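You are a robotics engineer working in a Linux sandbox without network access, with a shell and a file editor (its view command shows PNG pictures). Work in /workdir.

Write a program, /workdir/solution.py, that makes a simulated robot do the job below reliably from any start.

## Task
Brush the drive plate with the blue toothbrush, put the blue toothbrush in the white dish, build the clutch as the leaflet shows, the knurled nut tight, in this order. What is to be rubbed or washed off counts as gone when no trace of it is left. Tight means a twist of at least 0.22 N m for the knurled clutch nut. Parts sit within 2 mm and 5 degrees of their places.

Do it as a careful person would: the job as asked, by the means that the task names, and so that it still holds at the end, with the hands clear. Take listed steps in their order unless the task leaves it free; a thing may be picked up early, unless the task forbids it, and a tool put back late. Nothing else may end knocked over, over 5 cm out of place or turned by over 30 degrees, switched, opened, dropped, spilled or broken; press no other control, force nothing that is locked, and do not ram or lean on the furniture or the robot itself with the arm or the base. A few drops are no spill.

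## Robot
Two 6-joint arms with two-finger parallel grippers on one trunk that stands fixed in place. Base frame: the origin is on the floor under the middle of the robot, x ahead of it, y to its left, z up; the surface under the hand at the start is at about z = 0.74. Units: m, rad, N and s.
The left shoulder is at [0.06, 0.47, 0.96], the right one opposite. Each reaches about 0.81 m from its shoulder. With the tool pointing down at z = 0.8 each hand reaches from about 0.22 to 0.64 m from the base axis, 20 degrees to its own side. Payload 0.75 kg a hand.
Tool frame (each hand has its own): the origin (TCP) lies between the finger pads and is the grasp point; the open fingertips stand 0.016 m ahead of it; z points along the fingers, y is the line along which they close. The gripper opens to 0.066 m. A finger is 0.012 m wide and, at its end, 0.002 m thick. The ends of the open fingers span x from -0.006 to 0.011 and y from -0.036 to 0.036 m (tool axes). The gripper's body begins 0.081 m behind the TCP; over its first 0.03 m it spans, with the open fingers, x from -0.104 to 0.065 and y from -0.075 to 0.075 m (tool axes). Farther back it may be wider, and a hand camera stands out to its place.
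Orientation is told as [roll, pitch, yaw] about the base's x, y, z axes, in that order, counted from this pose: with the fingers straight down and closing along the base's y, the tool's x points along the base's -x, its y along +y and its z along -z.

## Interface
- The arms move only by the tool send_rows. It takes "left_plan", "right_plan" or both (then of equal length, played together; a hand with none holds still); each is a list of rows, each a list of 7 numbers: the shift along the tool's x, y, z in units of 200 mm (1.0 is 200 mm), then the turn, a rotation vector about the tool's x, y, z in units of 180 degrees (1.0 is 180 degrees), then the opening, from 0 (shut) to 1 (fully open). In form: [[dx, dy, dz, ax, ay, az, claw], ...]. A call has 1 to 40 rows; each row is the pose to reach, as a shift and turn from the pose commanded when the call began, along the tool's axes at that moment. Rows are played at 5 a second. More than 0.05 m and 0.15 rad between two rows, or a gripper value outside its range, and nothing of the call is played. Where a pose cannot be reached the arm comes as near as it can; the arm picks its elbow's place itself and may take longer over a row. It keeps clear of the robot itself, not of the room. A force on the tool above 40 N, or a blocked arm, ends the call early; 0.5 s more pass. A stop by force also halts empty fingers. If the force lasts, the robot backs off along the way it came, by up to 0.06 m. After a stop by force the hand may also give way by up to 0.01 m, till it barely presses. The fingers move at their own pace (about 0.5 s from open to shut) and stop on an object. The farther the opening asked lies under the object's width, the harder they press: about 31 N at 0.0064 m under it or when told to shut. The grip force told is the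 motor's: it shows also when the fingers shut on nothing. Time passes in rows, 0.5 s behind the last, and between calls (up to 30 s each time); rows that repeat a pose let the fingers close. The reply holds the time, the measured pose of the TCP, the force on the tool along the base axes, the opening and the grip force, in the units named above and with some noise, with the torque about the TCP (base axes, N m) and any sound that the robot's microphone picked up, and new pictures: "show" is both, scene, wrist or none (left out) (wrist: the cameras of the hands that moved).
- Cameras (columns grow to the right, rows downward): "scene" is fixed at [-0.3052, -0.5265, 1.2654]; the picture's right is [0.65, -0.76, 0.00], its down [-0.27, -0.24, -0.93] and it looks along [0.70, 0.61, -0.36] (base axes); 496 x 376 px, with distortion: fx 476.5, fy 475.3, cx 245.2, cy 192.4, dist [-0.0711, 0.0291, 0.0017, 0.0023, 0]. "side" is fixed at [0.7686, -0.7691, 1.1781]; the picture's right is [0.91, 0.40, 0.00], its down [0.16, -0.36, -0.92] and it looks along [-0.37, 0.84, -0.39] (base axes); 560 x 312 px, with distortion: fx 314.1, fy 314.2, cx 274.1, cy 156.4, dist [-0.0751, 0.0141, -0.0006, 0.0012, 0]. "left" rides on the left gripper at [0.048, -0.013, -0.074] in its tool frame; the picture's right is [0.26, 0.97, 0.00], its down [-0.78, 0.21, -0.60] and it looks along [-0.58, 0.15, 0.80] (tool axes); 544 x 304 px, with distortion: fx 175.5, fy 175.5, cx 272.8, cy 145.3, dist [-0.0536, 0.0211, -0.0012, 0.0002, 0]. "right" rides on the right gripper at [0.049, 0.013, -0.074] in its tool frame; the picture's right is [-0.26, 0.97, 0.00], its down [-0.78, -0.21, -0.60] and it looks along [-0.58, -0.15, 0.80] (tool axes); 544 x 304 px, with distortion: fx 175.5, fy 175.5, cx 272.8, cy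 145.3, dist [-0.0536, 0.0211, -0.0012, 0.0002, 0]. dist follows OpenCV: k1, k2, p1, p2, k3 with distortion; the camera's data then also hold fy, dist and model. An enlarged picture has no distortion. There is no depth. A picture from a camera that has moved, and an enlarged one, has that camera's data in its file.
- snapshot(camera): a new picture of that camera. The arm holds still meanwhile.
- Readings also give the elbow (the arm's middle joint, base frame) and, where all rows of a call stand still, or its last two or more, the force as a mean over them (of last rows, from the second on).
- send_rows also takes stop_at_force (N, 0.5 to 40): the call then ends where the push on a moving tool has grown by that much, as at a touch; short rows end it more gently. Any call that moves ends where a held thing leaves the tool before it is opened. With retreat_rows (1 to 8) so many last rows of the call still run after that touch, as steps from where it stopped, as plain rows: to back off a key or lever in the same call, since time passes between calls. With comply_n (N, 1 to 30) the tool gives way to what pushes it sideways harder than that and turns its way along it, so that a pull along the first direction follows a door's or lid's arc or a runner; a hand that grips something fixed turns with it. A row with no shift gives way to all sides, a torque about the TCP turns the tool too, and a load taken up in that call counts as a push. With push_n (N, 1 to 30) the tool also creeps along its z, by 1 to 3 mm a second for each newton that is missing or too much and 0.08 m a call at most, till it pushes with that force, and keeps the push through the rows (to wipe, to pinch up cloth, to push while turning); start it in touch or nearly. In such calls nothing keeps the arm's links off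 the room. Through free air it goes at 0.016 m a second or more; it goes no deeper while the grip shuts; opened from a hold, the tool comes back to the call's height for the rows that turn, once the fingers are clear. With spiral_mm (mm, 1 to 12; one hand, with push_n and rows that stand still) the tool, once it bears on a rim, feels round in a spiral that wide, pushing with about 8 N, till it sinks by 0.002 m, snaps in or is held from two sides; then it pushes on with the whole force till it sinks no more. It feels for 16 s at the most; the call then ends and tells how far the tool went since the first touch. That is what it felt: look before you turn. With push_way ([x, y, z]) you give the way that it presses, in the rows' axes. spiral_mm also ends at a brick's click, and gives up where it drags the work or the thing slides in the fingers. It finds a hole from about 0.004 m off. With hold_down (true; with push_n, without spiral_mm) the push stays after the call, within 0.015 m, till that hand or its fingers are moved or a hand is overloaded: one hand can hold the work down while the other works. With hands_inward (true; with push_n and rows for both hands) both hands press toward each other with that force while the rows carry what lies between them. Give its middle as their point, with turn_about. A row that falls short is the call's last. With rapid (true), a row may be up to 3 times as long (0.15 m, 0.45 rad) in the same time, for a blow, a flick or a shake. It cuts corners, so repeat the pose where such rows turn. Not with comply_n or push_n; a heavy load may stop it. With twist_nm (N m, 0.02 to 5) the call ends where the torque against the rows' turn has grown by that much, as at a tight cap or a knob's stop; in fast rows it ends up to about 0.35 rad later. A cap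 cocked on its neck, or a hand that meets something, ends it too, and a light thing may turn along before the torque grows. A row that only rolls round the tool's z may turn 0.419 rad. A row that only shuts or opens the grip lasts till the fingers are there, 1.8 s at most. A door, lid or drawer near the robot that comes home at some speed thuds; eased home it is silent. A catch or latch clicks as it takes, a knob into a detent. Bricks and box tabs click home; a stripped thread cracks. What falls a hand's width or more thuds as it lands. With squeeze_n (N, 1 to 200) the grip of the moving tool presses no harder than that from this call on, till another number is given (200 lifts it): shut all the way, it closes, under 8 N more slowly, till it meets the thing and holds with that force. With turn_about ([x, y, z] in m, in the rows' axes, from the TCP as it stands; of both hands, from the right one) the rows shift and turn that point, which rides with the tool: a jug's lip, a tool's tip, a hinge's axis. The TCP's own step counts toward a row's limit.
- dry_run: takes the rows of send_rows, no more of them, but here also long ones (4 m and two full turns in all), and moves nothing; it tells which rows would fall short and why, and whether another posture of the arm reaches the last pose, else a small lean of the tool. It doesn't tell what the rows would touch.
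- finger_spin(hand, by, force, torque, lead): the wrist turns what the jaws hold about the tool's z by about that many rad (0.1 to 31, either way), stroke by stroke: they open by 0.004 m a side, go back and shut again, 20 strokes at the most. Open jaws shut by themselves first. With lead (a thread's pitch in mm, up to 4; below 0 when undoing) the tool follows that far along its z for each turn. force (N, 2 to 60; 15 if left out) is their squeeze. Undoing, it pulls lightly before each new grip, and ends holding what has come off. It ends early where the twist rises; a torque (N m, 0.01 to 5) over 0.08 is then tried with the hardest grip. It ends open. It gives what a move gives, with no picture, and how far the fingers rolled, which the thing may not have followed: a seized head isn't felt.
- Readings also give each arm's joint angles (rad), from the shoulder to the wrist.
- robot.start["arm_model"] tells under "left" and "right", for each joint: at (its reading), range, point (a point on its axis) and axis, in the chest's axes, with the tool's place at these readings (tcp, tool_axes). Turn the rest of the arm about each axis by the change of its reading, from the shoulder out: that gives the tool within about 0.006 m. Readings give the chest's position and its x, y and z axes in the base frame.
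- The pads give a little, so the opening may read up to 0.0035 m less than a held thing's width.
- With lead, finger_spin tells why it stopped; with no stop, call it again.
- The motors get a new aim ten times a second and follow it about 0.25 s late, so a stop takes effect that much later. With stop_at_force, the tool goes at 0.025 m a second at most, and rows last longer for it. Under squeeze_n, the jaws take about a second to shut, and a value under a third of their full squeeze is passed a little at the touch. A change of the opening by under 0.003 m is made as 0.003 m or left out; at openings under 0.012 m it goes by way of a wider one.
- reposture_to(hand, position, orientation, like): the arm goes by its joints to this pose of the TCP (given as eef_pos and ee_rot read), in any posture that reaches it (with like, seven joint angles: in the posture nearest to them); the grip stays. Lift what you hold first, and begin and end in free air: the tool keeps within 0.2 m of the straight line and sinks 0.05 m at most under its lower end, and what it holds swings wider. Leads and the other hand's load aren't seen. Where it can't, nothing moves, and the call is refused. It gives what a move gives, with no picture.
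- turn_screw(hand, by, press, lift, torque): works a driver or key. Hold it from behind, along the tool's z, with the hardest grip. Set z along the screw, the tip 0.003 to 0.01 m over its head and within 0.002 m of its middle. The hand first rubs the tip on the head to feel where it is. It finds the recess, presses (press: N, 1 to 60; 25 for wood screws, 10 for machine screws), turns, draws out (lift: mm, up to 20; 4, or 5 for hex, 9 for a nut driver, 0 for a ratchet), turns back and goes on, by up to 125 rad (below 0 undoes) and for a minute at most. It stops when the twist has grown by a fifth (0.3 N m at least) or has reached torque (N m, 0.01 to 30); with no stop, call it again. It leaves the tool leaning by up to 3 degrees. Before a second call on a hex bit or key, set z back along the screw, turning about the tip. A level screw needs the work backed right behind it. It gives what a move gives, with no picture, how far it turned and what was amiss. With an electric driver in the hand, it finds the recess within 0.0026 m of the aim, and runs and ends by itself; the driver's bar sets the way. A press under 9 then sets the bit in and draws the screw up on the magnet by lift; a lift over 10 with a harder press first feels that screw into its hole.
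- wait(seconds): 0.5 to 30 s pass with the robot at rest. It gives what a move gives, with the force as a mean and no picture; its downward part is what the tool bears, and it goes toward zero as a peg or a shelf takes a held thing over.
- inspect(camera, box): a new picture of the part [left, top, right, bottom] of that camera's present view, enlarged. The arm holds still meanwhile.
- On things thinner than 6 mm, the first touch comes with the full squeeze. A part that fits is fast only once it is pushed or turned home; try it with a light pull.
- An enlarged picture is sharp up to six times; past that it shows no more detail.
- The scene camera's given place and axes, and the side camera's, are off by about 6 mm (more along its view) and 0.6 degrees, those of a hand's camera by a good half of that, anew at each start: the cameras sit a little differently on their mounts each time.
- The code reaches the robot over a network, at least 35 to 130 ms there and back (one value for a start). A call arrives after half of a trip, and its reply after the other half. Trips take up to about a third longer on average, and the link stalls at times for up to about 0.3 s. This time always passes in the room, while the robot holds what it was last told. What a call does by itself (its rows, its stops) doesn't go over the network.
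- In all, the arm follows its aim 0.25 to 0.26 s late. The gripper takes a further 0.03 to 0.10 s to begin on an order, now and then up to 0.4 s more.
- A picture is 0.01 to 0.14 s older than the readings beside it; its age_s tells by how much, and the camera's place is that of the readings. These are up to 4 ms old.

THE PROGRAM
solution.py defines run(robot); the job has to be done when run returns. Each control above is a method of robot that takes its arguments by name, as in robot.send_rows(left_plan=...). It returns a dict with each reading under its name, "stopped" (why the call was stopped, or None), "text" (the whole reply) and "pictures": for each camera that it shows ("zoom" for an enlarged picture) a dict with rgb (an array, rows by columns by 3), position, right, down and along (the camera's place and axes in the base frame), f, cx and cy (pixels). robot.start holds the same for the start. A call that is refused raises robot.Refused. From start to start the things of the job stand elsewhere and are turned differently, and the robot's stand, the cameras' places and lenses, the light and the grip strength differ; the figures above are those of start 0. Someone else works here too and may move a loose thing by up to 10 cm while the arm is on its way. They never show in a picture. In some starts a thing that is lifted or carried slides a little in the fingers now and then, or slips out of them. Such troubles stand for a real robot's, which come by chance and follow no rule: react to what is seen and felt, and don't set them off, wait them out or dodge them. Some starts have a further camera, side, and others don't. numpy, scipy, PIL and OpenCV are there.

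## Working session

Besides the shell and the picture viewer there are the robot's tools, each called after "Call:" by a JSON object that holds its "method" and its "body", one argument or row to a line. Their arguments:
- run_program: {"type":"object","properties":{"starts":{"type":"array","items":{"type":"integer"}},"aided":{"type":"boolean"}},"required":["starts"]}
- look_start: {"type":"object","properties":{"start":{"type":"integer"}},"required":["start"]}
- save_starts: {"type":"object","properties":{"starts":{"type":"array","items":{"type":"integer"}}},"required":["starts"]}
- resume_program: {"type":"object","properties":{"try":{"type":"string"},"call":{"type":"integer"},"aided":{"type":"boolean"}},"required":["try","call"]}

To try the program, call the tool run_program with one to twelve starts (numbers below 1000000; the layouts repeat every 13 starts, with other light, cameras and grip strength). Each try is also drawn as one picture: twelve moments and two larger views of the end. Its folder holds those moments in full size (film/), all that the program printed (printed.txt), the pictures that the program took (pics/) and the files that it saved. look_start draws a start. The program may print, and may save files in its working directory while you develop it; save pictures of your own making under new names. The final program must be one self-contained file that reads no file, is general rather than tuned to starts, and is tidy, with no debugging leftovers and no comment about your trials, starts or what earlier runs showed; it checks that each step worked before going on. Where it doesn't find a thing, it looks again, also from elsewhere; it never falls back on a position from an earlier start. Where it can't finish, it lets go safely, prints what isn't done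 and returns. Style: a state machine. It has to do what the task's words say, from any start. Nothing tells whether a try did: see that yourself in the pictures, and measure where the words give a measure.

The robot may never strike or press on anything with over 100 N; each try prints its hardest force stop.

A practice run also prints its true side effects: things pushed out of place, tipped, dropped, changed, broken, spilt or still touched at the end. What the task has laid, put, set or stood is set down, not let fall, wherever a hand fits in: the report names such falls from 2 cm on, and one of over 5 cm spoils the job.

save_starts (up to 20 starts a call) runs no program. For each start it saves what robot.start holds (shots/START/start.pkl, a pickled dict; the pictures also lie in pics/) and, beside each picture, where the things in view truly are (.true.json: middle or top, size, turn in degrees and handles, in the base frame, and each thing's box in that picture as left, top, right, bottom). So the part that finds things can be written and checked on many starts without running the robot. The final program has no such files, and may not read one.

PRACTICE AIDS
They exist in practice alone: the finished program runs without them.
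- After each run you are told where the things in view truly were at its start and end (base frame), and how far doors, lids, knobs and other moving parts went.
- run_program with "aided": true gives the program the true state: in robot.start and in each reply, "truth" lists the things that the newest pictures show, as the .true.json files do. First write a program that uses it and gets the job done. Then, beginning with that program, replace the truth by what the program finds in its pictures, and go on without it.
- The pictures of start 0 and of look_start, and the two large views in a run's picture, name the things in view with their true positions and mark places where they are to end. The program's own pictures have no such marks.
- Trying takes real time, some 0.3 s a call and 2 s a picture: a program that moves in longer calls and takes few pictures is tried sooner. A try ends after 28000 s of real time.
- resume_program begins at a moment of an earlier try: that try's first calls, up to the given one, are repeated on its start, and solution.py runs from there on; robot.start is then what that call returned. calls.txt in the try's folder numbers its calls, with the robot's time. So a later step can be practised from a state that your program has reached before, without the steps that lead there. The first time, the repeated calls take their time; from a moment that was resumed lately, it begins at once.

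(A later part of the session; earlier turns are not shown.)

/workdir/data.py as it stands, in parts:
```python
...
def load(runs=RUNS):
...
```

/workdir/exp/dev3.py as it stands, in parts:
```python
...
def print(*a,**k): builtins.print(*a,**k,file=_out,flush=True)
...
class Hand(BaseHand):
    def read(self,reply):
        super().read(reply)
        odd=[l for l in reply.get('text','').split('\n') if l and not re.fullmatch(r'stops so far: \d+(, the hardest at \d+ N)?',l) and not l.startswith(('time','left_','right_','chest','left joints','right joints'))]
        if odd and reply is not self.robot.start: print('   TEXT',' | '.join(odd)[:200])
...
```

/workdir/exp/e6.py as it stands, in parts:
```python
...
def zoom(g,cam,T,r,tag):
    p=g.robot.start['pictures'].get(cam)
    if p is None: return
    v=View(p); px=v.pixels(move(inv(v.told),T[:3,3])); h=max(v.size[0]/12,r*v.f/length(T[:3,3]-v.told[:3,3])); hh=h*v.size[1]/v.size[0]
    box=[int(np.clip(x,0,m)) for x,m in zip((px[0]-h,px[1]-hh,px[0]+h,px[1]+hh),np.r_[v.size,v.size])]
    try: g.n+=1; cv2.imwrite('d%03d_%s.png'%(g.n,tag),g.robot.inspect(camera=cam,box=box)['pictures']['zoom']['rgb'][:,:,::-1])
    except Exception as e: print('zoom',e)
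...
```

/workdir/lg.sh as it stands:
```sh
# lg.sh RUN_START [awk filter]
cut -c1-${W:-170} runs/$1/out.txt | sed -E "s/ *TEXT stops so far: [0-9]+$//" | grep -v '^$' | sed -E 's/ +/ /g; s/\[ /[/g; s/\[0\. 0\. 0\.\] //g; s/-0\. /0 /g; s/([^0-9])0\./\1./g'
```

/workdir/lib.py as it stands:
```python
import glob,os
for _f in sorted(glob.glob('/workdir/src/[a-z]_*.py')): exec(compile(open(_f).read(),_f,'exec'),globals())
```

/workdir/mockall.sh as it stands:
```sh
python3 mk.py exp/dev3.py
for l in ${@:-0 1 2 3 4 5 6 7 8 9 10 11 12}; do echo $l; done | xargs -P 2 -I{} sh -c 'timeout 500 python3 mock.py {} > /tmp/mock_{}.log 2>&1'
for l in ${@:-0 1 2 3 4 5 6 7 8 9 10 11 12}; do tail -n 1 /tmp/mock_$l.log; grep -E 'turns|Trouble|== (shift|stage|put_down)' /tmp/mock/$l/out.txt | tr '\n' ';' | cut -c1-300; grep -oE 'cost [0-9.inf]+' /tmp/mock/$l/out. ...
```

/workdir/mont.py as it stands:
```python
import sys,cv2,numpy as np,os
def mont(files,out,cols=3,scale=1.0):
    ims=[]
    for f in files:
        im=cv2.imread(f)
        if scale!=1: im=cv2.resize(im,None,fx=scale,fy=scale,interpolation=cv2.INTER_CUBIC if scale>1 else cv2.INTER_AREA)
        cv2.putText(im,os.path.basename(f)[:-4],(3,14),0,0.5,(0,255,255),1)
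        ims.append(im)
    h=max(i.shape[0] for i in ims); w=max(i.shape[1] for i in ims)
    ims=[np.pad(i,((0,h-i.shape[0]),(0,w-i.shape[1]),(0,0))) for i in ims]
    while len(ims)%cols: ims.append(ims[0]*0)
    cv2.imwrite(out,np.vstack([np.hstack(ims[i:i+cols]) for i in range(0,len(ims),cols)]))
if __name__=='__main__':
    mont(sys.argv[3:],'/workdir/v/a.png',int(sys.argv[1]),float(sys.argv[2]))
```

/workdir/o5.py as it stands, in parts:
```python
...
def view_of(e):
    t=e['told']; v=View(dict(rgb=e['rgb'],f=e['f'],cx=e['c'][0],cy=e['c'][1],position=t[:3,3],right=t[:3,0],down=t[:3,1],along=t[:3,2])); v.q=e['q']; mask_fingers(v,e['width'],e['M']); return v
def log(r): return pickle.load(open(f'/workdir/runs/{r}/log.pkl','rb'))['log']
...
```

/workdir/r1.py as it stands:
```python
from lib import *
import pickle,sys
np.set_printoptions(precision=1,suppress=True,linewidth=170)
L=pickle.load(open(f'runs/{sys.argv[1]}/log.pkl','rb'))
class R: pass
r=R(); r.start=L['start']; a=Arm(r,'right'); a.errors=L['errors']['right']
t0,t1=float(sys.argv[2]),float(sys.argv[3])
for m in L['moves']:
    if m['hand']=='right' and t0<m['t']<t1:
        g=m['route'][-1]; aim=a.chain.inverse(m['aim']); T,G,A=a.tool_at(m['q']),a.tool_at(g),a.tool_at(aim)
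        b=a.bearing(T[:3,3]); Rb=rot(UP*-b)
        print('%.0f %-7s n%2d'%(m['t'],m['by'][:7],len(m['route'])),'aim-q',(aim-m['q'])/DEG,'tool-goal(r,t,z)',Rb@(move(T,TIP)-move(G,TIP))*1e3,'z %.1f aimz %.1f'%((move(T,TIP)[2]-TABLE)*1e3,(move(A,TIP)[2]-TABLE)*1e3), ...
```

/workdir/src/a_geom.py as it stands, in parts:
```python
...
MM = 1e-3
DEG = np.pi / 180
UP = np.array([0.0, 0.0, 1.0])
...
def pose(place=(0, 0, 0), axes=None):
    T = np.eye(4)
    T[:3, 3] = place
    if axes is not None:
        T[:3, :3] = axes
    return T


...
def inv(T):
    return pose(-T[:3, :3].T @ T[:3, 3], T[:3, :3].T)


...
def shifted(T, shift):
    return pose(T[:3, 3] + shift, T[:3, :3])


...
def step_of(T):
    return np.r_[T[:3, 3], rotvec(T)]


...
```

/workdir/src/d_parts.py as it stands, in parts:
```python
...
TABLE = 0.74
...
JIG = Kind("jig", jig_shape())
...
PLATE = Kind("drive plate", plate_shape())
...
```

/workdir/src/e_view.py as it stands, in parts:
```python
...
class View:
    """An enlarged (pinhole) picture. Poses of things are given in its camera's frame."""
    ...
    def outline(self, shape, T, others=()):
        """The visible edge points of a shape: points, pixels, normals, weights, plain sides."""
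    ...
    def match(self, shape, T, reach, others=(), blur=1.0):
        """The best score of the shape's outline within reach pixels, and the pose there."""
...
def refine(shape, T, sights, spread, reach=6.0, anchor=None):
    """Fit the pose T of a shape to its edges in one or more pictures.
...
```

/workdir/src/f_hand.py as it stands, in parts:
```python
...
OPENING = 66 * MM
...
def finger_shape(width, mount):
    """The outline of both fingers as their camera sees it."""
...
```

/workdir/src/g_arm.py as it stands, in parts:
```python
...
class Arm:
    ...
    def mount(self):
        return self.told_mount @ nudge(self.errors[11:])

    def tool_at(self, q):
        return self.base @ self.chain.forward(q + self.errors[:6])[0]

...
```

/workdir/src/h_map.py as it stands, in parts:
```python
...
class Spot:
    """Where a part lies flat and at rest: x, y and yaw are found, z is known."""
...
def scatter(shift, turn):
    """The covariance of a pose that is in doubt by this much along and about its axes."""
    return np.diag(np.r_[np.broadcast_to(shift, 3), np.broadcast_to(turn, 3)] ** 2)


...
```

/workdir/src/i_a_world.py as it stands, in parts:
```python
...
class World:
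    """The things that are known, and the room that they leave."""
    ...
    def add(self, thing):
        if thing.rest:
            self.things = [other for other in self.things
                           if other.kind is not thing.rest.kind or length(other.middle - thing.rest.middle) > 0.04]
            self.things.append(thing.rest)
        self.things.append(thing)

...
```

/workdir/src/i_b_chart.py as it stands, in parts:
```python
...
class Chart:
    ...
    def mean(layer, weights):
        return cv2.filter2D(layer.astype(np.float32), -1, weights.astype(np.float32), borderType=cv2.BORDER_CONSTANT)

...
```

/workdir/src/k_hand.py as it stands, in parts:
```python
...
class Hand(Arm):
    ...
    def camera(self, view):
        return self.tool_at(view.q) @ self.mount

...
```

View /workdir/v/a.png

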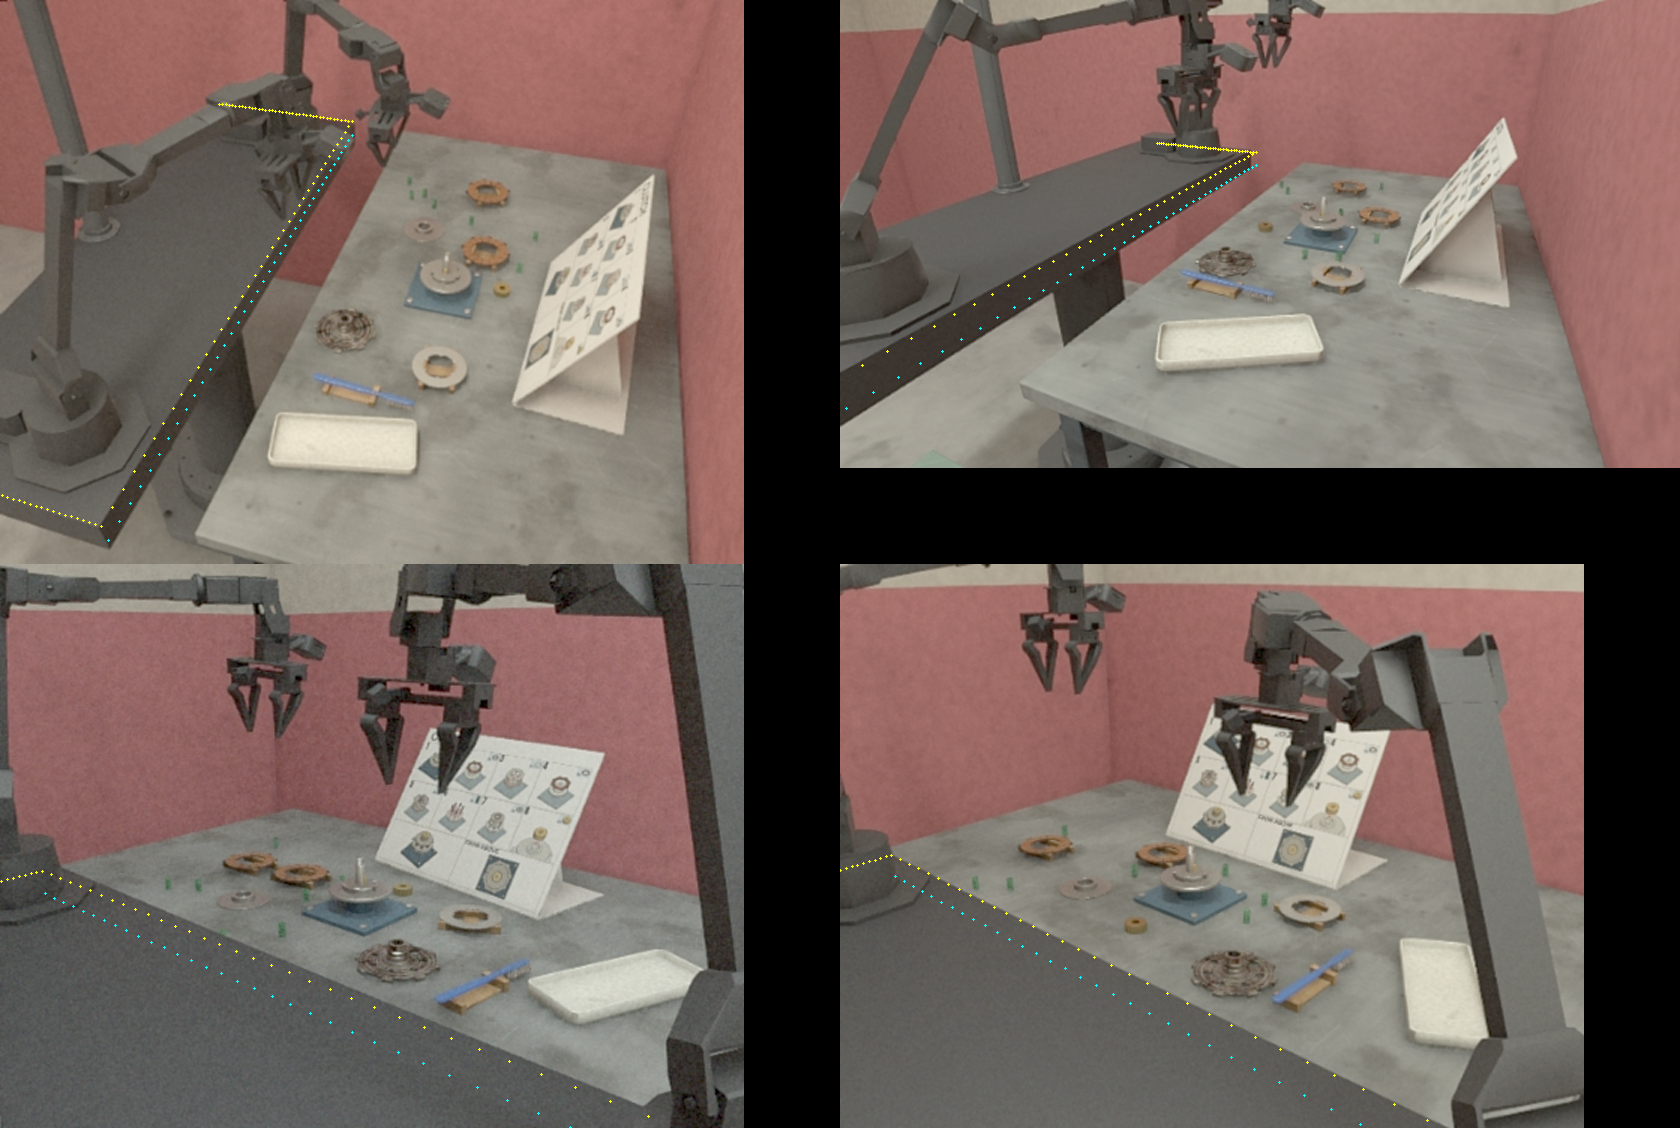

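```bash
cd /workdir
python3 mont.py 3 0.75 runs/024_start105/d0{23,24,25,26,27,28}_*; cat runs/024_start105/calls.txt | sed -n 40,75p | cut -c1-120
```

```text
40 111.5 s send_rows
41 117.8 s send_rows
42 123.0 s send_rows
43 123.1 s inspect
44 124.4 s send_rows
45 124.5 s inspect
46 126.1 s send_rows
47 126.2 s inspect
48 127.6 s send_rows
49 127.7 s inspect
50 133.1 s send_rows
51 133.1 s inspect
52 139.1 s send_rows
53 139.2 s inspect
54 143.6 s send_rows
55 143.6 s inspect
56 147.2 s send_rows
57 147.3 s inspect
58 152.4 s send_rows
59 152.5 s inspect
60 158.9 s send_rows
61 158.9 s inspect
62 164.2 s send_rows
63 164.3 s inspect
64 169.8 s send_rows
65 169.9 s inspect
66 174.0 s send_rows
67 174.0 s inspect
68 178.7 s send_rows
69 178.8 s inspect
70 187.5 s send_rows
71 190.3 s send_rows
72 198.9 s send_rows
73 204.9 s send_rows
74 204.9 s inspect
75 218.3 s send_rows
```

View /workdir/v/a.png

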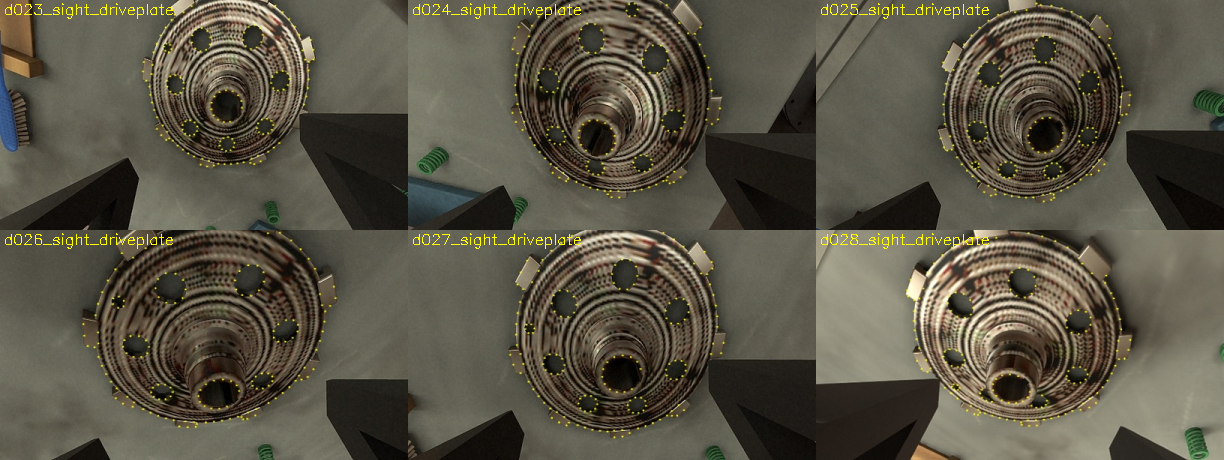

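```bash
cd /workdir && ls runs/024_start105/pics | head -n 60 | tr '\n' ' '; cat runs/024_start105/pics/$(ls runs/024_start105/pics | grep json | sed -n 8p) | head -c 900; cat > r2.py <<'EOF'
from o5 import *
class R: pass
for s in (104,105,109,111):
  L=pickle.load(open(f'runs/024_start{s}/log.pkl','rb')); r=R(); r.start=L['start']
  for name,tag,rng in (('left','sight_jig',range(10,15)),('right','sight_drive plate',range(23,28))):
    h=Hand(r,name,World()); E=[L['log'][i] for i in rng]; spot=None; kind=JIG if name=='left' else PLATE
    print(s,name,'finger mount',step_of(inv(h.told_mount)@E[0]['M'])*np.r_[[1e3]*3,[1/DEG]*3])
    for e in E:
        v=view_of(e); fit=refine(kind.shape,e['Ts'][0],[(v,np.eye(4),[])],scatter(5*MM,3*DEG),2)
        spot=spot or Spot(h.camera(v)@fit.T,TABLE); h.calibration.add(v,spot,fit)
    res=[step_of(inv(h.tool_at(q)@h.mount@seen)@sp.T) for q,sp,seen,_ in h.calibration.sightings]
    e=h.errors; print('   free mount',e[11:14]*1e3,e[14:]/DEG,'sd',np.sqrt(np.diag(h.calibration.covariance))[11:14]*1e3,'j',e[:6]/DEG,'res %.2f'%(np.sqrt(np.mean(np.square(res)[:,:3]))*1e3))
EOF
python3 r2.py
```

```text
000_left.json 000_left.png 000_right.json 000_right.png 000_scene.json 000_scene.png 000_side.json 000_side.png 007_zoom.json 007_zoom.png 009_zoom.json 009_zoom.png 012_zoom.json 012_zoom.png 014_zoom.json 014_zoom.png 017_zoom.json 017_zoom.png 020_zoom.json 020_zoom.png 022_zoom.json 022_zoom.png 025_zoom.json 025_zoom.png 028_zoom.json 028_zoom.png 031_zoom.json 031_zoom.png 033_zoom.json 033_zoom.png 036_zoom.json 036_zoom.png 038_zoom.json 038_zoom.png 041_zoom.json 041_zoom.png 044_zoom.json 044_zoom.png 046_zoom.json 046_zoom.png 049_zoom.json 049_zoom.png 052_zoom.json 052_zoom.png 058_zoom.json 058_zoom.png 061_zoom.json 061_zoom.png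 063_zoom.json 063_zoom.png 065_zoom.json 065_zoom.png 068_zoom.json 068_zoom.png 070_zoom.json 070_zoom.png 073_zoom.json 073_zoom.png 075_zoom.json 075_zoom.png {"position": [0.1872, 0.517, 1.0439], "right": [-0.3209, 0.9471, 0.0018], "down": [0.6634, 0.2234, 0.7141], "along": [0.676, 0.2304, -0.7], "f": 324.4, "cx": 270.8, "cy": 278.8, "age_s": 0.079}104 left finger mount [-2.27 -0.14 -1.96 -0.06 -0.08 -0.28]
   free mount [-1.33  0.38 -1.97] [ 0.23 -0.37 -0.25] sd [0.66 1.21 1.58] j [-0.   -0.41  0.31  2.42 -0.13 -0.05] res 0.31
104 right finger mount [-1.17  0.63 -2.95 -0.32  0.01  0.34]
   free mount [-1.17  0.19 -1.35] [-0.26  0.24  0.22] sd [0.62 1.31 1.65] j [-0.   -0.34  0.21  2.    0.28  1.91] res 0.21
105 left finger mount [-0.73  3.86 -1.79 -0.43  0.13 -0.19]
   free mount [-0.58  1.55  0.01] [-0.4   0.01  0.  ] sd [0.68 1.53 1.95] j [-0.   -0.29  0.23 -1.73 -0.21  1.12] res 0.16
105 right finger mount [0.19 5.93 2.5  0.23 0.22 0.7 ]
   free mount [-1.29  3.28  8.76] [-0.52  0.11  0.11] sd [0.59 1.28 1.6 ] j [ 0.    0.75 -0.89 -3.93  0.7  -0.  ] res 0.14
109 left finger mount [ 0.33  0.49  3.51 -0.15  0.06  0.12]
   free mount [0.97 0.74 2.43] [ 0.16 -0.02 -0.03] sd [0.67 1.2  1.55] j [ 0.    0.04 -0.14 -3.21 -0.19 -0.92] res 0.30
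109 right finger mount [-3.64 -0.57 -1.33 -0.42  0.07 -0.07]
   free mount [-2.89 -2.02 -0.93] [-0.27  0.01  0.06] sd [0.62 1.47 1.84] j [-0.   -0.36 -0.48  2.18  0.37 -0.42] res 0.25
111 left finger mount [ 1.38  0.31  2.5  -0.23 -0.    0.07]
   free mount [0.79 0.75 1.83] [-0.03  0.06  0.03] sd [0.65 1.3  1.63] j [-0.   -0.07 -0.01 -4.54  1.05  0.06] res 0.47
111 right finger mount [ 1.   -0.25 -3.68 -0.23  0.11 -0.03]
   free mount [ 0.69 -1.28 -3.03] [-0.06  0.07  0.1 ] sd [0.63 1.24 1.58] j [-0.   -0.14  0.33 -5.18 -0.96  4.62] res 0.18
```

```bash
cd /workdir && cat > r3.py <<'EOF'
from o5 import *
import json,glob
class R: pass
def finger_pics(run):
    L=pickle.load(open(f'runs/{run}/log.pkl','rb')); r=R(); r.start=L['start']; out={}
    calls=[l.split() for l in open(f'runs/{run}/calls.txt')]; ins=[int(c[0]) for c in calls if c[-1]=='inspect']
    for name,ks in(('left',(1,2)),('right',(19,20))):
        h=Hand(r,name,World()); vs=[]
        for k,w in zip(ks,(.6*OPENING,OPENING-1e-4)):
            f=f'runs/{run}/pics/%03d_zoom'%(ins[k]-1); p=json.load(open(f+'.json')); p['rgb']=cv2.imread(f+'.png')[:,:,::-1].copy(); vs.append((View(p),w))
        out[name]=h,vs
    return out
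def draw(v,shape,T,im=None,col=(0,255,255)):
    im=(255*(v.rgb[:,:,::-1]/255.)**.5).astype(np.uint8) if im is None else im
    _,px,_,w,_=v.outline(shape,T)
    for u in px[w>0]: cv2.circle(im,tuple(np.round(u*16).astype(int)),14,col,-1,cv2.LINE_AA,4)
    return im
if __name__=='__main__':
  ims=[]
  for run in ('024_start105','024_start104'):
    h,vs=finger_pics(run)['right']
    for v,w in vs:
        shape,T=finger_shape(w,h.mount),inv(h.mount); _,found=v.match(shape,T,.08*v.f,blur=1.5)
        fit=refine(shape,pose(found[:3,3],T[:3,:3]),[(v,np.eye(4),[])],scatter(4*MM,.01),10,T)
        print(run,fit.share,step_of(inv(h.told_mount)@inv(fit.T))*np.r_[[1e3]*3,[1/DEG]*3])
        ims.append(draw(v,shape,T,draw(v,shape,fit.T),(0,0,255)))
  cv2.imwrite('v/a.png',np.vstack([np.hstack(ims[:2]),np.hstack(ims[2:])]))
EOF
grep -n inspect runs/024_start105/calls.txt | head -n 22 | tr '\n' ';'; python3 r3.py
```

```text
5:5 23.2 s inspect;7:7 24.6 s inspect;9:9 26.3 s inspect;11:11 27.8 s inspect;13:13 33.1 s inspect;15:15 38.9 s inspect;17:17 43.4 s inspect;19:19 49.8 s inspect;21:21 55.0 s inspect;23:23 63.1 s inspect;25:25 67.7 s inspect;27:27 70.3 s inspect;29:29 73.5 s inspect;31:31 78.0 s inspect;33:33 83.5 s inspect;35:35 88.5 s inspect;37:37 93.4 s inspect;39:39 102.2 s inspect;43:43 123.1 s inspect;45:45 124.5 s inspect;47:47 126.2 s inspect;49:49 127.7 s inspect;Traceback (most recent call last):
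  File "/workdir/r3.py", line 21, in <module>
    h,vs=finger_pics(run)['right']
         ~~~~~~~~~~~^^^^^
  File "/workdir/r3.py", line 10, in finger_pics
    f=f'runs/{run}/pics/%03d_zoom'%(ins[k]-1); p=json.load(open(f+'.json')); p['rgb']=cv2.imread(f+'.png')[:,:,::-1].copy(); vs.append((View(p),w))
                                                           ~~~~^^^^^^^^^^^
FileNotFoundError: [Errno 2] No such file or directory: 'runs/024_start105/pics/006_zoom.json'
```

View /workdir/v/a.png

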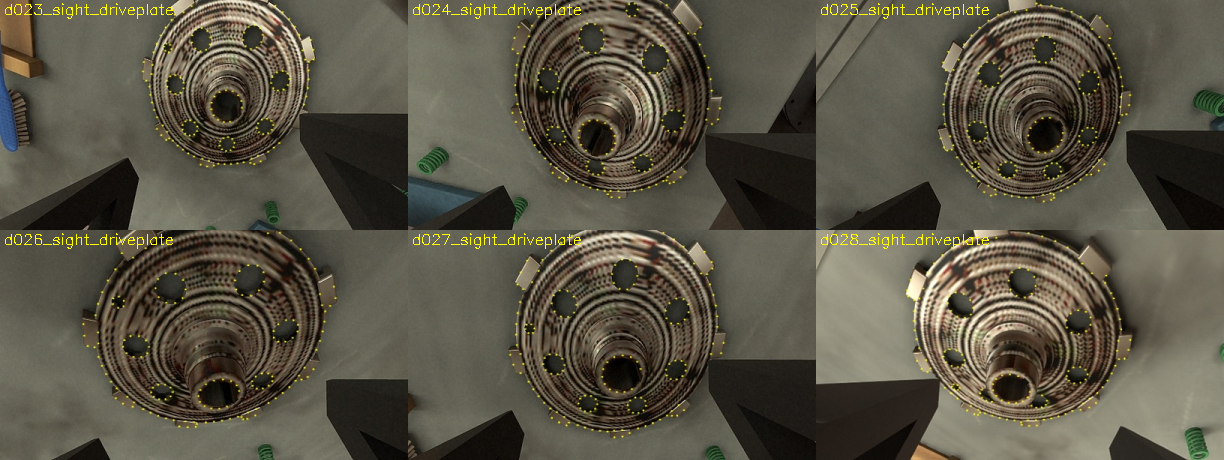

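```bash
cd /workdir && python3 - <<'EOF'
s=open('r3.py').read()
s=s.replace("f=f'runs/{run}/pics/%03d_zoom'%(ins[k]-1);","f=sorted(glob.glob(f'runs/{run}/pics/*zoom.png'),key=lambda f:int(f.split('/')[-1].split('_')[0]))[k][:-4];")
open('r3.py','w').write(s)
EOF
python3 r3.py
```

```text
024_start105 0.6524708636714038 [ 0.24  5.02  4.38 -0.11 -0.23  0.77]
024_start105 0.6720092224555958 [0.39 6.61 1.93 0.69 0.59 0.63]
024_start104 0.897436478820578 [-1.3   0.28 -1.83 -0.39  0.07  0.37]
024_start104 0.9765599424297998 [-1.08  0.64 -2.95 -0.33 -0.03  0.35]
```

View /workdir/v/a.png

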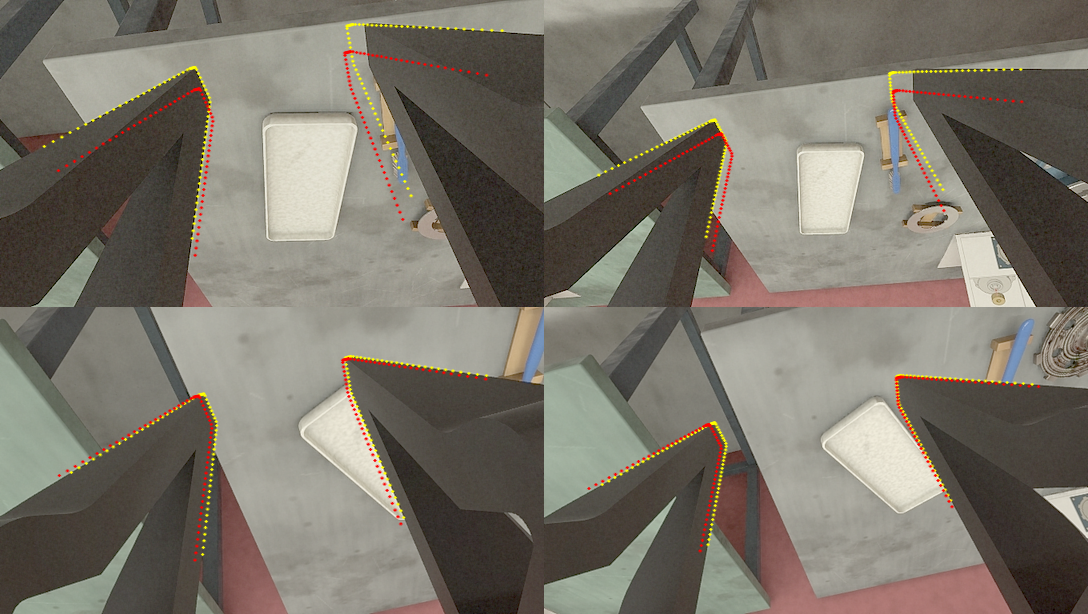

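```bash
cd /workdir && cat > r4.py <<'EOF'
from r3 import *
def fit_fingers(v,shape,T):
    starts=[v.match(shape,shifted(T,UP*d),.14*v.f,blur=1.5) for d in np.arange(-21,22,3)*MM]
    found=max(starts,key=lambda s:s[0])[1]
    return refine(shape,pose(found[:3,3],T[:3,:3]),[(v,np.eye(4),[])],scatter(8*MM,.01),10,T)
for run in ('024_start105','024_start104','024_start109','024_start111'):
  for name,(h,vs) in finger_pics(run).items():
    for v,w in vs:
        fit=fit_fingers(v,finger_shape(w,h.mount),inv(h.mount)); print(run,name,'%.2f'%fit.share,step_of(inv(h.told_mount)@inv(fit.T))*np.r_[[1e3]*3,[1/DEG]*3])
E=[]
for f in sorted(glob.glob('shots/*/start.pkl')):
    r=R(); r.start=pickle.load(open(f,'rb'))
    for name in('left','right'):
        h=Hand(r,name,World()); p=dict(r.start['pictures'][name]); K=np.array([[p['f'],0,p['cx']],[0,p['fy'],p['cy']],[0,0,1]]); K2=np.array([[300,0,272],[0,300,120],[0,0,1.]])
        p['rgb']=cv2.remap(p['rgb'],*cv2.initUndistortRectifyMap(K,np.array(p['dist'],float),None,K2,(544,304),cv2.CV_32FC1),cv2.INTER_CUBIC); p.update(f=300,cx=272,cy=120)
        fit=fit_fingers(View(p),finger_shape(h.width,h.mount),inv(h.mount)); E.append(np.r_[fit.share,step_of(inv(h.told_mount)@inv(fit.T))[:3]*1e3])
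E=np.array(E); print(len(E),np.sort(E[:,0])[:12]); G=E[E[:,0]>.75]; print(G.mean(0),G.std(0),G.min(0),G.max(0))
EOF
python3 r4.py
```

```text
024_start105 left 1.00 [-0.86  3.41 -0.5  -0.53  0.21 -0.21]
024_start105 left 1.00 [-0.81  3.81 -1.55 -0.44  0.2  -0.18]
024_start105 right 1.00 [-2.2   1.78 13.37 -0.7   0.23 -0.11]
024_start105 right 1.00 [-2.23  2.11 12.43 -0.65  0.27 -0.13]
024_start104 left 1.00 [-2.25 -0.43 -0.82 -0.09 -0.09 -0.3 ]
024_start104 left 1.00 [-2.26 -0.1  -1.98 -0.06 -0.08 -0.28]
024_start104 right 0.90 [-1.3   0.28 -1.84 -0.39  0.07  0.37]
024_start104 right 0.98 [-1.09  0.65 -2.95 -0.33 -0.03  0.35]
024_start109 left 0.99 [ 0.22  0.18  4.62 -0.2   0.11  0.11]
024_start109 left 1.00 [ 0.37  0.46  3.64 -0.14  0.07  0.14]
024_start109 right 0.98 [-3.8  -0.91 -0.14 -0.49  0.17 -0.05]
024_start109 right 0.98 [-3.62 -0.61 -1.27 -0.47  0.06 -0.09]
024_start111 left 1.00 [ 1.38 -0.01  3.65 -0.27 -0.02  0.05]
024_start111 left 1.00 [ 1.42  0.3   2.65 -0.22 -0.01  0.08]
024_start111 right 1.00 [ 0.96 -0.58 -2.43 -0.28  0.11 -0.03]
024_start111 right 0.99 [ 0.93 -0.26 -3.61 -0.25  0.16 -0.03]
26 [0.85 0.87 0.88 0.95 0.97 0.98 0.98 0.98 0.98 0.98 0.98 0.98]
[ 0.98  0.47 -1.08  1.44] [0.04 1.98 2.05 3.77] [ 0.85 -4.64 -5.17 -5.29] [1.   5.25 3.25 9.19]
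```

```bash
cd /workdir && sh lg.sh 024_start111 | awk '/== clear_jig/{f=1} f' | awk '!/sight (spring|jig|drive plate|knurled)/ && !/hold spring|place t|check_seat|settle/' | awk '/== take_part.*spring$/{n++} n<1||n>7||/Trouble|TEXT|search|peck/' | cut -c1-150 | head -n 150
```

```text
== clear_jig t=1054 cpu 31 
== take_part t=1054 cpu 31 friction disc
 cost .1
 67 sight friction disc .46 .94 247 [0 -1.2 -.3 -.7 -.3 -2.3] T(583,262,16) d[-4 1 -1] y-92/-2 t0
 68 sight disc rest .37 .63 62 [1.5 .3 . . . 0 ] 
 cost .1 grip left t10 h 15 s.513 w24 
 69 sight friction disc .49 .92 147 [-.2 -.2 .1 .3 .2 .4] T(583,262,16) d[-4 1 0] y-92/-2 t0
 take [.4 -1.2 -.5] [.6 .9 1.8] w36.0
 closed [.3 -1. -.6] [1.8 -.6 2.4] w23.2
 70 hold friction disc .49 .93 124 [.4 -.1 .3 -.1 -.8 .3] w23.2 wide .95 T(580,263,42) d[-4 1 -1] y-91/-1 t0
== fit_part t=1093 cpu 33 friction disc
 71 hold friction disc .51 .89 119 [.3 .3 -.4 -.2 .2 0 ] w23.2 wide .89 T(521,121,111) d[-5 2 0] y-135/-46 t1
 72 hold friction disc .48 .85 113 [.2 .4 -.1 0 .2 .1] w23.2 wide .86 T(520,120,64) d[-4 2 0] y-135/-45 t5
 disc [.68 -.14 1.22] yaw -.0 dip 5.0 [-1. -.2 3. ]
 disc [-.08 -.04 -.31] yaw .2 dip 5.0 [2.7 -1.1 6.5]
 74 sight friction disc .46 .87 124 [.1 .4 .1 -.1 .2 .4] T(520,121,48) d[-5 2 0] y-135/-45 t0
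== take_part t=1121 cpu 34 steel disc
 cost inf cost inf== shift t=1121 cpu 34 
 75 sight steel disc .60 .97 298 [1. 1.5 -.5 .2 -.1 -22.9] T(556,-103,15) d[-3 6 0] y-84/-23 t0
 76 sight disc rest .30 .66 63 [1.5 .5 0 . 0 5.1] 
 grip right t10 h -27 s.570 w23 
 77 sight steel disc .63 .96 195 [.2 -.2 . .2 -.4 -.1] T(556,-103,15) d[-3 6 0] y-84/-23 t0
 take [-.7 -.6 -3.5] [-7.9 -5.6 1.1] w35.0
 take [2.2 .4 3.5] [1.7 .9 1.9] w35.0
 take [1.1 .7 2.6] [1.8 1.6 1.4] w35.0
 take [-1. .1 1.7] [2. .8 2.3] w35.0
 take [-2.5 -1.1 -3.4] [-3.5 -2.2 2.1] w35.0
 closed [-1.5 -1.1 -2.9] [-2.2 -1.5 -1.1] w22.3
 78 hold steel disc .47 .89 154 [. .1 .3 .2 -.5 .1] w22.3 wide .89 T(558,-103,47) d[-3 6 -1] y-84/-23 t0
 79 hold steel disc .62 .89 154 [-.6 .5 . . .1 . ] w22.3 wide .89 T(307,0,25) d[-6 2 0] y-31/30 t0
 set [2. .2 5.6] [-2.4 -3.8 3.2] w22.3
== take_part t=1190 cpu 43 steel disc
 cost 2.2
 80 sight steel disc .66 .91 253 [1.1 1.3 -.7 -.2 -.1 -1.7] T(307,-1,1) d[-5 3 -1] y-31/28 t0
 cost 2.2 grip left t10 h 35 s.521 w20 flush
 81 sight steel disc .55 .89 211 [.1 . -.3 .1 -.2 -.1] T(307,-1,1) d[-5 3 -1] y-31/28 t0
 take [1.8 -1.9 1.3] [.3 1.4 2. ] w31.9
 take [1. -.7 1. ] [-1.2 3.5 3.8] w31.9
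 closed [2.1 -.4 1.4] [-2.2 3.8 4.2] w18.6
 TEXT stops so far: 1 | stopped in row 3 (left hand): the held thing left the tool; the commanded pose is now the measured one
Trouble: the steel disc slipped out of the hand.
== recover t=1230 cpu 44 
== take_part t=1234 cpu 44 steel disc
 cost 2.2
 82 sight steel disc .66 .90 249 [-2.9 1.2 .1 -.3 -.1 6.2] T(303,1,1) d[-5 3 0] y-25/35 t0
 cost 2.2 grip left t10 h -26 s.508 w20 flush
 83 sight steel disc .64 .94 175 [-.1 .1 -.6 0 .1 -.1] T(303,1,1) d[-5 4 0] y-25/35 t0
 take [.6 -.3 1.4] [-4.5 6.6 4.4] w31.9
 closed [2.4 -2.9 2.3] [.1 1.4 5.6] w17.0
 TEXT stops so far: 1 | stopped in row 4 (left hand): the held thing left the tool; the commanded pose is now the measured one
Trouble: the steel disc slipped out of the hand.
== recover t=1257 cpu 46 
== take_part t=1261 cpu 46 steel disc
 cost 2.3
 84 sight steel disc .47 .92 259 [4.2 5. -.3 -.3 -.1 -14.2] T(304,10,1) d[-4 3 0] y-39/20 t0
 cost 2.2 grip left t10 h 27 s.501 w20 flush
 85 sight steel disc .55 .89 209 [-.1 -.1 -.2 .4 . 0 ] T(304,10,1) d[-4 3 0] y-39/20 t0
 take [1.5 -3.4 2. ] [-1.1 .6 2.1] w31.9
 take [1.2 -1.3 1.1] [-3.4 7. 5.4] w32.2
 take [.7 -.7 1.4] [-3.9 6.8 3.8] w32.2
 closed [5. -2.2 3.2] [-1.3 5.3 5.2] w.0
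Trouble: the fingers missed the steel disc.
== recover t=1290 cpu 47 
== take_part t=1291 cpu 47 steel disc
 cost 2.3
 86 sight steel disc .30 .92 252 [1.5 9.9 .3 -.5 -.1 10.8] T(303,20,1) d[-5 3 0] y-28/31 t0
 cost 2.2 grip left t10 h -31 s.495 w20 flush
 87 sight steel disc .61 .92 169 [-.5 -.3 -.2 .1 .2 -.1] T(303,20,1) d[-6 2 0] y-28/31 t0
 take [1.5 -1.5 1. ] [-2. 2.9 2.6] w31.9
 take [1.5 -1.5 .9] [-3.1 4.1 6.1] w32.2
 take [1.1 -1.1 .9] [-4.1 6.5 5.4] w32.2
 take [.6 -.5 1.1] [-4.9 6.8 5.9] w32.2
 closed [.4 -5.1 2.9] [-2. 1.5 6.7] w.0
Trouble: the fingers missed the steel disc.
== recover t=1320 cpu 49 
== take_part t=1321 cpu 49 steel disc
 cost 2.3
 88 sight steel disc .36 .91 248 [.6 11.4 .3 -.2 -.3 -13. ] T(297,29,1) d[-5 4 0] y-41/18 t0
 cost 2.2 grip left t11 h 24 s.478 w20 flush
 89 sight steel disc .52 .87 209 [.2 -.1 -.3 .5 .3 -.1] T(297,29,1) d[-5 4 0] y-41/18 t0
 take [1.6 -1.2 1. ] [-3.6 8. 5.9] w32.2
 take [-1. -1.2 .9] [-3.7 7.3 7. ] w32.2
 take [-.5 -.7 1.1] [-3. 4.5 5.8] w32.2
 closed [2. -2.7 2.2] [.1 2.1 4.8] w17.0
 90 hold steel disc .35 .86 185 [-3.5 5.3 -2.4 -1.7 2.7 15. ] w16.1 wide .86 T(289,38,25) d[-4 3 0] y-26/33 t3
== fit_part t=1344 cpu 50 steel disc
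 TEXT stops so far: 1 | stopped in row 1 (left hand): the held thing left the tool; the commanded pose is now the measured one
Trouble: the steel disc slipped out of the hand.
== recover t=1346 cpu 50 
== take_part t=1349 cpu 50 steel disc
 cost 2.3
 91 sight steel disc .40 .89 251 [9.8 4.6 -.1 -.3 -.2 1.1] T(295,45,1) d[-5 3 0] y-25/35 t0
 cost 2.3 grip left t10 h 40 s.479 w20 flush
 92 sight steel disc .56 .89 210 [-.2 .1 -.1 .4 .1 . ] T(295,45,1) d[-5 3 0] y-25/35 t0
 take [.4 -1.7 1. ] [-2.8 4.7 6.8] w32.5
 take [-.2 -1.2 1. ] [-4.3 8.3 7.7] w32.5
 closed [3.5 -3.1 2.3] [-1.4 2.4 8.1] w17.0
 93 hold steel disc .34 .87 185 [-3.1 4.1 -2.6 -2. 3. 15.2] w16.1 wide .87 T(287,51,26) d[-5 3 0] y-9/50 t3
== fit_part t=1374 cpu 52 steel disc
 TEXT stops so far: 1 | stopped in row 1 (left hand): the held thing left the tool; the commanded pose is now the measured one
Trouble: the steel disc slipped out of the hand.
== recover t=1376 cpu 52 
== take_part t=1379 cpu 52 steel disc
 cost 2.3
 94 sight steel disc .45 .90 257 [9.2 3.2 -.1 -.4 -.3 1.3] T(290,59,1) d[-5 3 0] y-8/52 t0
 cost 2.3 grip left t 0 h -2 s.465 w20 flush
 95 sight steel disc .57 .94 220 [.4 -.6 -.3 .4 .3 . ] T(290,59,1) d[-4 3 0] y-8/52 t0
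 take [.1 -1.7 .8] [-2.6 2.7 4.8] w31.9
 take [-.6 -.5 .8] [-3.2 6. 4.2] w31.9
 closed [.9 -1.4 .4] [-1.4 4.7 2. ] w19.2
 96 hold steel disc .51 .85 162 [-.3 -1.6 .4 -.9 .1 -.4] w19.2 wide .85 T(291,59,33) d[-4 3 0] y-8/51 t0
== fit_part t=1398 cpu 54 steel disc
 97 hold steel disc .42 .91 173 [.2 -.6 -.5 -.1 -.1 0 ] w19.2 wide .91 T(518,122,109) d[-4 2 -1] y-30/30 t0
 98 hold steel disc .50 .88 163 [.4 -.3 .1 .3 -.2 -.1] w19.2 wide .86 T(521,121,64) d[-5 1 0] y-30/30 t3
 disc [.79 .28 1.79] yaw .2 dip 3.2 [.4 .6 2.9]
 disc [-1.5 -1.51 2.94] yaw -.1 dip 3.2 [-.1 .1 1.6]
 disc [1.28 -1.16 2.56] yaw -.2 dip 3.2 [1. -.2 2.2]
 disc [.11 -.1 1.25] yaw .2 dip 3.2 [. .2 3.1]
 100 sight steel disc .58 .93 167 [-.3 -.1 .3 .4 .1 0 ] T(520,120,51) d[-4 1 0] y-30/30 t0
== take_part t=1438 cpu 55 friction disc
 cost .2
 101 sight friction disc .42 .97 259 [.8 -.2 -.8 -.6 -.1 18.7] T(551,500,16) d[-3 1 -1] y-71/19 t0
 102 sight disc rest .34 .69 68 [1.5 .2 -.5 .1 0 -6.7] 
 cost .2 grip left t10 h 20 s.471 w24 
 103 sight friction disc .49 .94 186 [-.4 -.3 0 .1 .1 .2] T(551,500,16) d[-3 1 -1] y-71/19 t0
 take [.4 -.4 .4] [1. -.2 2.1] w36.0
 closed [-.4 .4 .3] [.1 .6 -.1] w23.2
 104 hold friction disc .48 .97 162 [-.4 -.3 .2 .3 .2 0 ] w23.2 wide .96 T(550,500,48) d[-3 2 0] y-71/19 t1
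== fit_part t=1464 cpu 57 friction disc
 105 hold friction disc .52 .94 157 [.4 0 -.4 -.1 .3 . ] w23.2 wide .94 T(523,121,115) d[-4 2 -1] y-135/-45 t1
 106 hold friction disc .52 .94 158 [.1 .7 -.3 -.1 -.1 .1] w23.2 wide .93 T(521,121,66) d[-4 2 -1] y-135/-45 t3
 disc [-.08 -.24 -.12] yaw .1 dip 3.1 [-.1 -.6 6.4]
 108 sight friction disc .49 .96 196 [.1 -.5 .3 -.2 .2 .2] T(520,120,53) d[-5 2 1] y-135/-45 t0
== take_part t=1494 cpu 58 drive plate
 cost 2.8
 cost 3.3 grip left t45 h -53 s.573 w28 
 take [.7 -.5 2. ] [-1.8 2.1 1.4] w45.9
 take [. -.2 -1.8] [-3.5 3.9 2. ] w45.9
 take [-1.7 .3 -.5] [-5.2 4.9 3. ] w45.9
 take [.5 -1. 2.3] [-2.5 3. 1.6] w45.9
 take [.2 .2 -.7] [-5.7 4.9 2.8] w45.9
 closed [1.2 -.9 1.6] [-5.1 3.9 -.3] w28.5
 111 hold drive plate .56 .71 160 [-.8 -.5 .1 -.1 .5 -.1] w28.5 wide .71 T(395,-80,35) d[-6 2 0] y113/112 t1
== fit_part t=1530 cpu 59 drive plate
 112 hold drive plate .34 .46 106 [.2 -.3 -.4 0 .1 . ] w28.5 wide .47 T(518,121,122) d[-4 2 0] y-90/-90 t1
 113 hold drive plate .35 .49 111 [. -.3 -.3 .1 . -.1] w28.5 wide .49 T(519,121,123) d[-4 2 0] y-89/-90 t0
 peck [-.7 .2 -4.7] [.9 -1. -1.4] w28.5
 peck [.1 . -4.7] [.5 -2. -.5] w28.5
 peck [-.2 -.1 -3.2] [-.5 2.5 4.7] w10.5
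 peck [1.3 -.7 -.6] [-.4 . 6.2] w10.5
```

```bash
cd /workdir && sh lg.sh 024_start111 | awk '/fit_part t=1530/{f=1} f' | awk '/==|Trouble|TEXT|peck|turn|grip|closed|knurled|cover/' | grep -v check_seat | cut -c1-140 | tail -n +6 | head -n 100; python3 mont.py 3 0.8 runs/024_start104/d0{84,85,86,88,91}_* runs/024_start104/d103_*
```

```text
 closed [2.8 -.4 2.1] [1.7 . .2] w10.5
== fit_part t=1590 cpu 61 spring
 peck [-.2 -.1 -3.2] [-.5 2.5 4.7] w10.5
== take_part t=1620 cpu 62 spring
 cost .3 grip left t18 h -4 s.569 w10 
 closed [2. -1. 1.2] [7.1 . 4.4] w10.5
== fit_part t=1656 cpu 63 spring
 peck [1.3 -.7 -.6] [-.4 . 6.2] w10.5
 peck [. -.1 -2.8] [-.7 .3 . ] [-2.1 2. 4.7] w10.5
== take_part t=1688 cpu 64 spring
 cost .0 grip left t 0 h -3 s.481 w10 
 closed [-.2 .3 -.9] [-1.4 .4 -.1] w10.5
== fit_part t=1712 cpu 66 spring
 peck [.2 .1 -3.2] [3.1 -2.6 9.2] w10.5
== take_part t=1742 cpu 67 spring
 cost .1 grip left t 0 h 8 s.378 w10 
Trouble: the spring is not where it was.
== recover t=1754 cpu 68 
== take_part t=1756 cpu 68 spring
== search t=1758 cpu 69 
 cost .0 grip left t 0 h 8 s.475 w10 
 closed [.2 -1.4 -.2] [2.1 -.6 -.1] w10.2
== fit_part t=1789 cpu 71 spring
 peck [.2 -.6 -3.3] [1.3 -.6 5.2] w10.2
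== take_part t=1816 cpu 72 spring
 cost .4 grip left t 0 h 2 s.343 w10 
 closed [.4 -.2 .1] [2. . .2] w10.5
== fit_part t=1844 cpu 74 spring
 peck [.3 1.5 -.2] [-7.3 5.9 7.7] w10.5
 peck [.3 .3 -3.5] [-.2 -.8 . ] [-.9 .2 8. ] w10.5
== take_part t=1883 cpu 75 spring
 cost .8 grip left t 0 h 5 s.314 w10 
 closed [.4 1.2 .3] [.5 1.3 3.2] w10.2
== fit_part t=1915 cpu 76 spring
 peck [.4 0 -1.1] [1.1 -.9 3.5] w10.2
 peck [-.5 .5 -2.6] [-.4 . . ] [-.2 . . ] [1.3 -1.4 1.8] w10.2
== take_part t=1954 cpu 77 spring
 cost 1.1 grip left t18 h 114 s.321 w10 
 closed [-.2 -.7 .3] [.9 .6 .5] w10.5
== fit_part t=1989 cpu 79 spring
 peck [.4 .7 -3.5] [-.7 . 4.4] w10.2
== take_part t=2025 cpu 79 spring cover
 169 sight spring cover .53 .95 251 [.6 -1.1 .2 -.1 .1 0 ] T(432,319,6) d[-4 3 1] y-56/0 t0
 cost .6 grip left t10 h 82 s.393 w40 
 170 sight spring cover .41 .91 233 [-.8 -.4 .5 .2 .2 0 ] T(432,319,6) d[-5 2 1] y-56/0 t0
 closed [.9 .2 -.6] [3.4 -.2 2.8] w38.1
 171 hold spring cover .33 .69 145 [-.5 -.9 -.4 .4 . .2] w38.1 wide .70 T(431,319,44) d[-4 2 0] y-54/0 t0
== fit_part t=2048 cpu 80 spring cover
 172 hold spring cover .34 .74 156 [-.1 .1 -.1 -.2 -.1 . ] w38.1 wide .73 T(521,125,114) d[-5 2 0] y-144/-90 t0
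 173 hold spring cover .34 .76 162 [0 .1 -.4 . 0 0 ] w38.1 wide .76 T(520,121,97) d[-5 2 0] y-144/-90 t0
 peck [2.4 -2.2 -.3] [.4 .3 8.3] w38.1
 peck [.6 -1.2 -.9] [-1.2 1.1 . ] [1.2 -1.3 7. ] w38.1
 peck [-.8 .7 -2.4] [. .2 . ] [-1.5 1.7 . ] [.4 -1.1 .3] w38.1
 peck [-1.2 .5 -5.7] [.2 . . ] [-1.1 1.5 . ] [-4.7 2.3 .6] w38.1
 175 sight spring cover .26 .71 172 [.7 .8 -.3 .3 .1 0 ] T(521,120,84) d[-5 2 0] y-143/-90 t0
== take_part t=2088 cpu 81 knurled nut
 176 sight knurled nut .55 .90 96 [1.6 -1.1 .3 0 0 0 ] T(636,151,7) d[-4 1 1] y-5/0 t0
 cost 2.2 grip left t30 h -31 s.569 w35 
 177 sight knurled nut .50 .70 77 [-.3 .1 -.2 .1 . 0 ] T(636,151,7) d[-5 2 0] y-5/0 t0
 closed [.4 -.7 .3] [2.1 -.5 . ] w34.7
 178 hold knurled nut .55 .84 70 [1.1 -1.3 .2 -.4 -.2 . ] w34.7 wide .85 T(633,152,32) d[-5 1 1] y-5/0 t1
== fit_part t=2119 cpu 82 knurled nut
 179 hold knurled nut .52 .82 68 [-.3 .5 -.1 .1 . -.1] w34.7 wide .82 T(520,121,119) d[-6 2 1] y54/59 t1
 180 hold knurled nut .51 .77 64 [.1 .3 -.2 -.1 .1 0 ] w34.7 wide .77 T(520,121,114) d[-5 1 0] y55/60 t0
 peck [1.7 -3. -.1] [-1.7 . 7.8] w34.7
 peck [-.8 .3 -4.4] [-.9 1.5 . ] [-.4 -.5 1.7] w34.4
 182 sight knurled nut .46 .75 82 [-.9 .9 .7 .4 .3 -.1] T(520,120,104) d[-6 2 2] y58/60 t0
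== tighten t=2148 cpu 83 
 turns tilt 0 range 270
 turn 267.7 .0 260.0 [-.1 -.1 -.2] [-120. 20. 50.] [-1.7 .6 -8.6] w35.0
 turn 267.6 267.7 260.0 [2.8 .2 -.7] [390. 160. 30.] [11.9 -9. . ] w32.9
 turn 267.7 535.2 260.0 [1.2 .2 .6] [300. 170. 70.] [10.5 -8.1 . ] w32.9
 turn 267.9 802.9 260.0 [-.1 .2 -.1] [-180. -100. 40.] [-.5 .9 -7.1] w32.5
 turn 267.9 1070.8 260.0 [.4 .3 -.1] [350. 100. 60.] [8.9 -7.3 2.1] w32.5
 turn 267.9 1338.7 260.0 [.4 .1 .1] [-80. 190. 10.] [8.6 -6.6 2.4] w32.5
 turn 267.9 1606.6 260.0 [-.1 .2 .2] [-40. -310. 20.] [-.4 -.5 -6.8] w32.5
 turn 265.8 1874.5 260.0 [-.5 -.1 -.8] [-270. -80. 320.] [-.4 . -4.9] w32.5
 TEXT stops so far: 1 | stopped in row 3 (left hand): the torque grew by the amount asked; the commanded pose is now the measured one
 turn 12.4 2140.4 260.0 [-.1 -1. -.3] [70. 280. -60.] [6.3 -3.8 2.7] w32.9
 TEXT stops so far: 1 | stopped in row 10 (left hand): the torque grew by the amount asked; the commanded pose is now the measured one
 turn 11.9 2152.7 360.0 [.3 -.7 .2] [-110. -50. .] [-.2 .4 1.6] w32.9
 184 sight knurled nut .43 .64 65 [-.3 -.8 .6 -.5 .5 -.1] T(520,120,97) d[-5 1 1] y65/0 t0
== finish t=2345 cpu 84 
```

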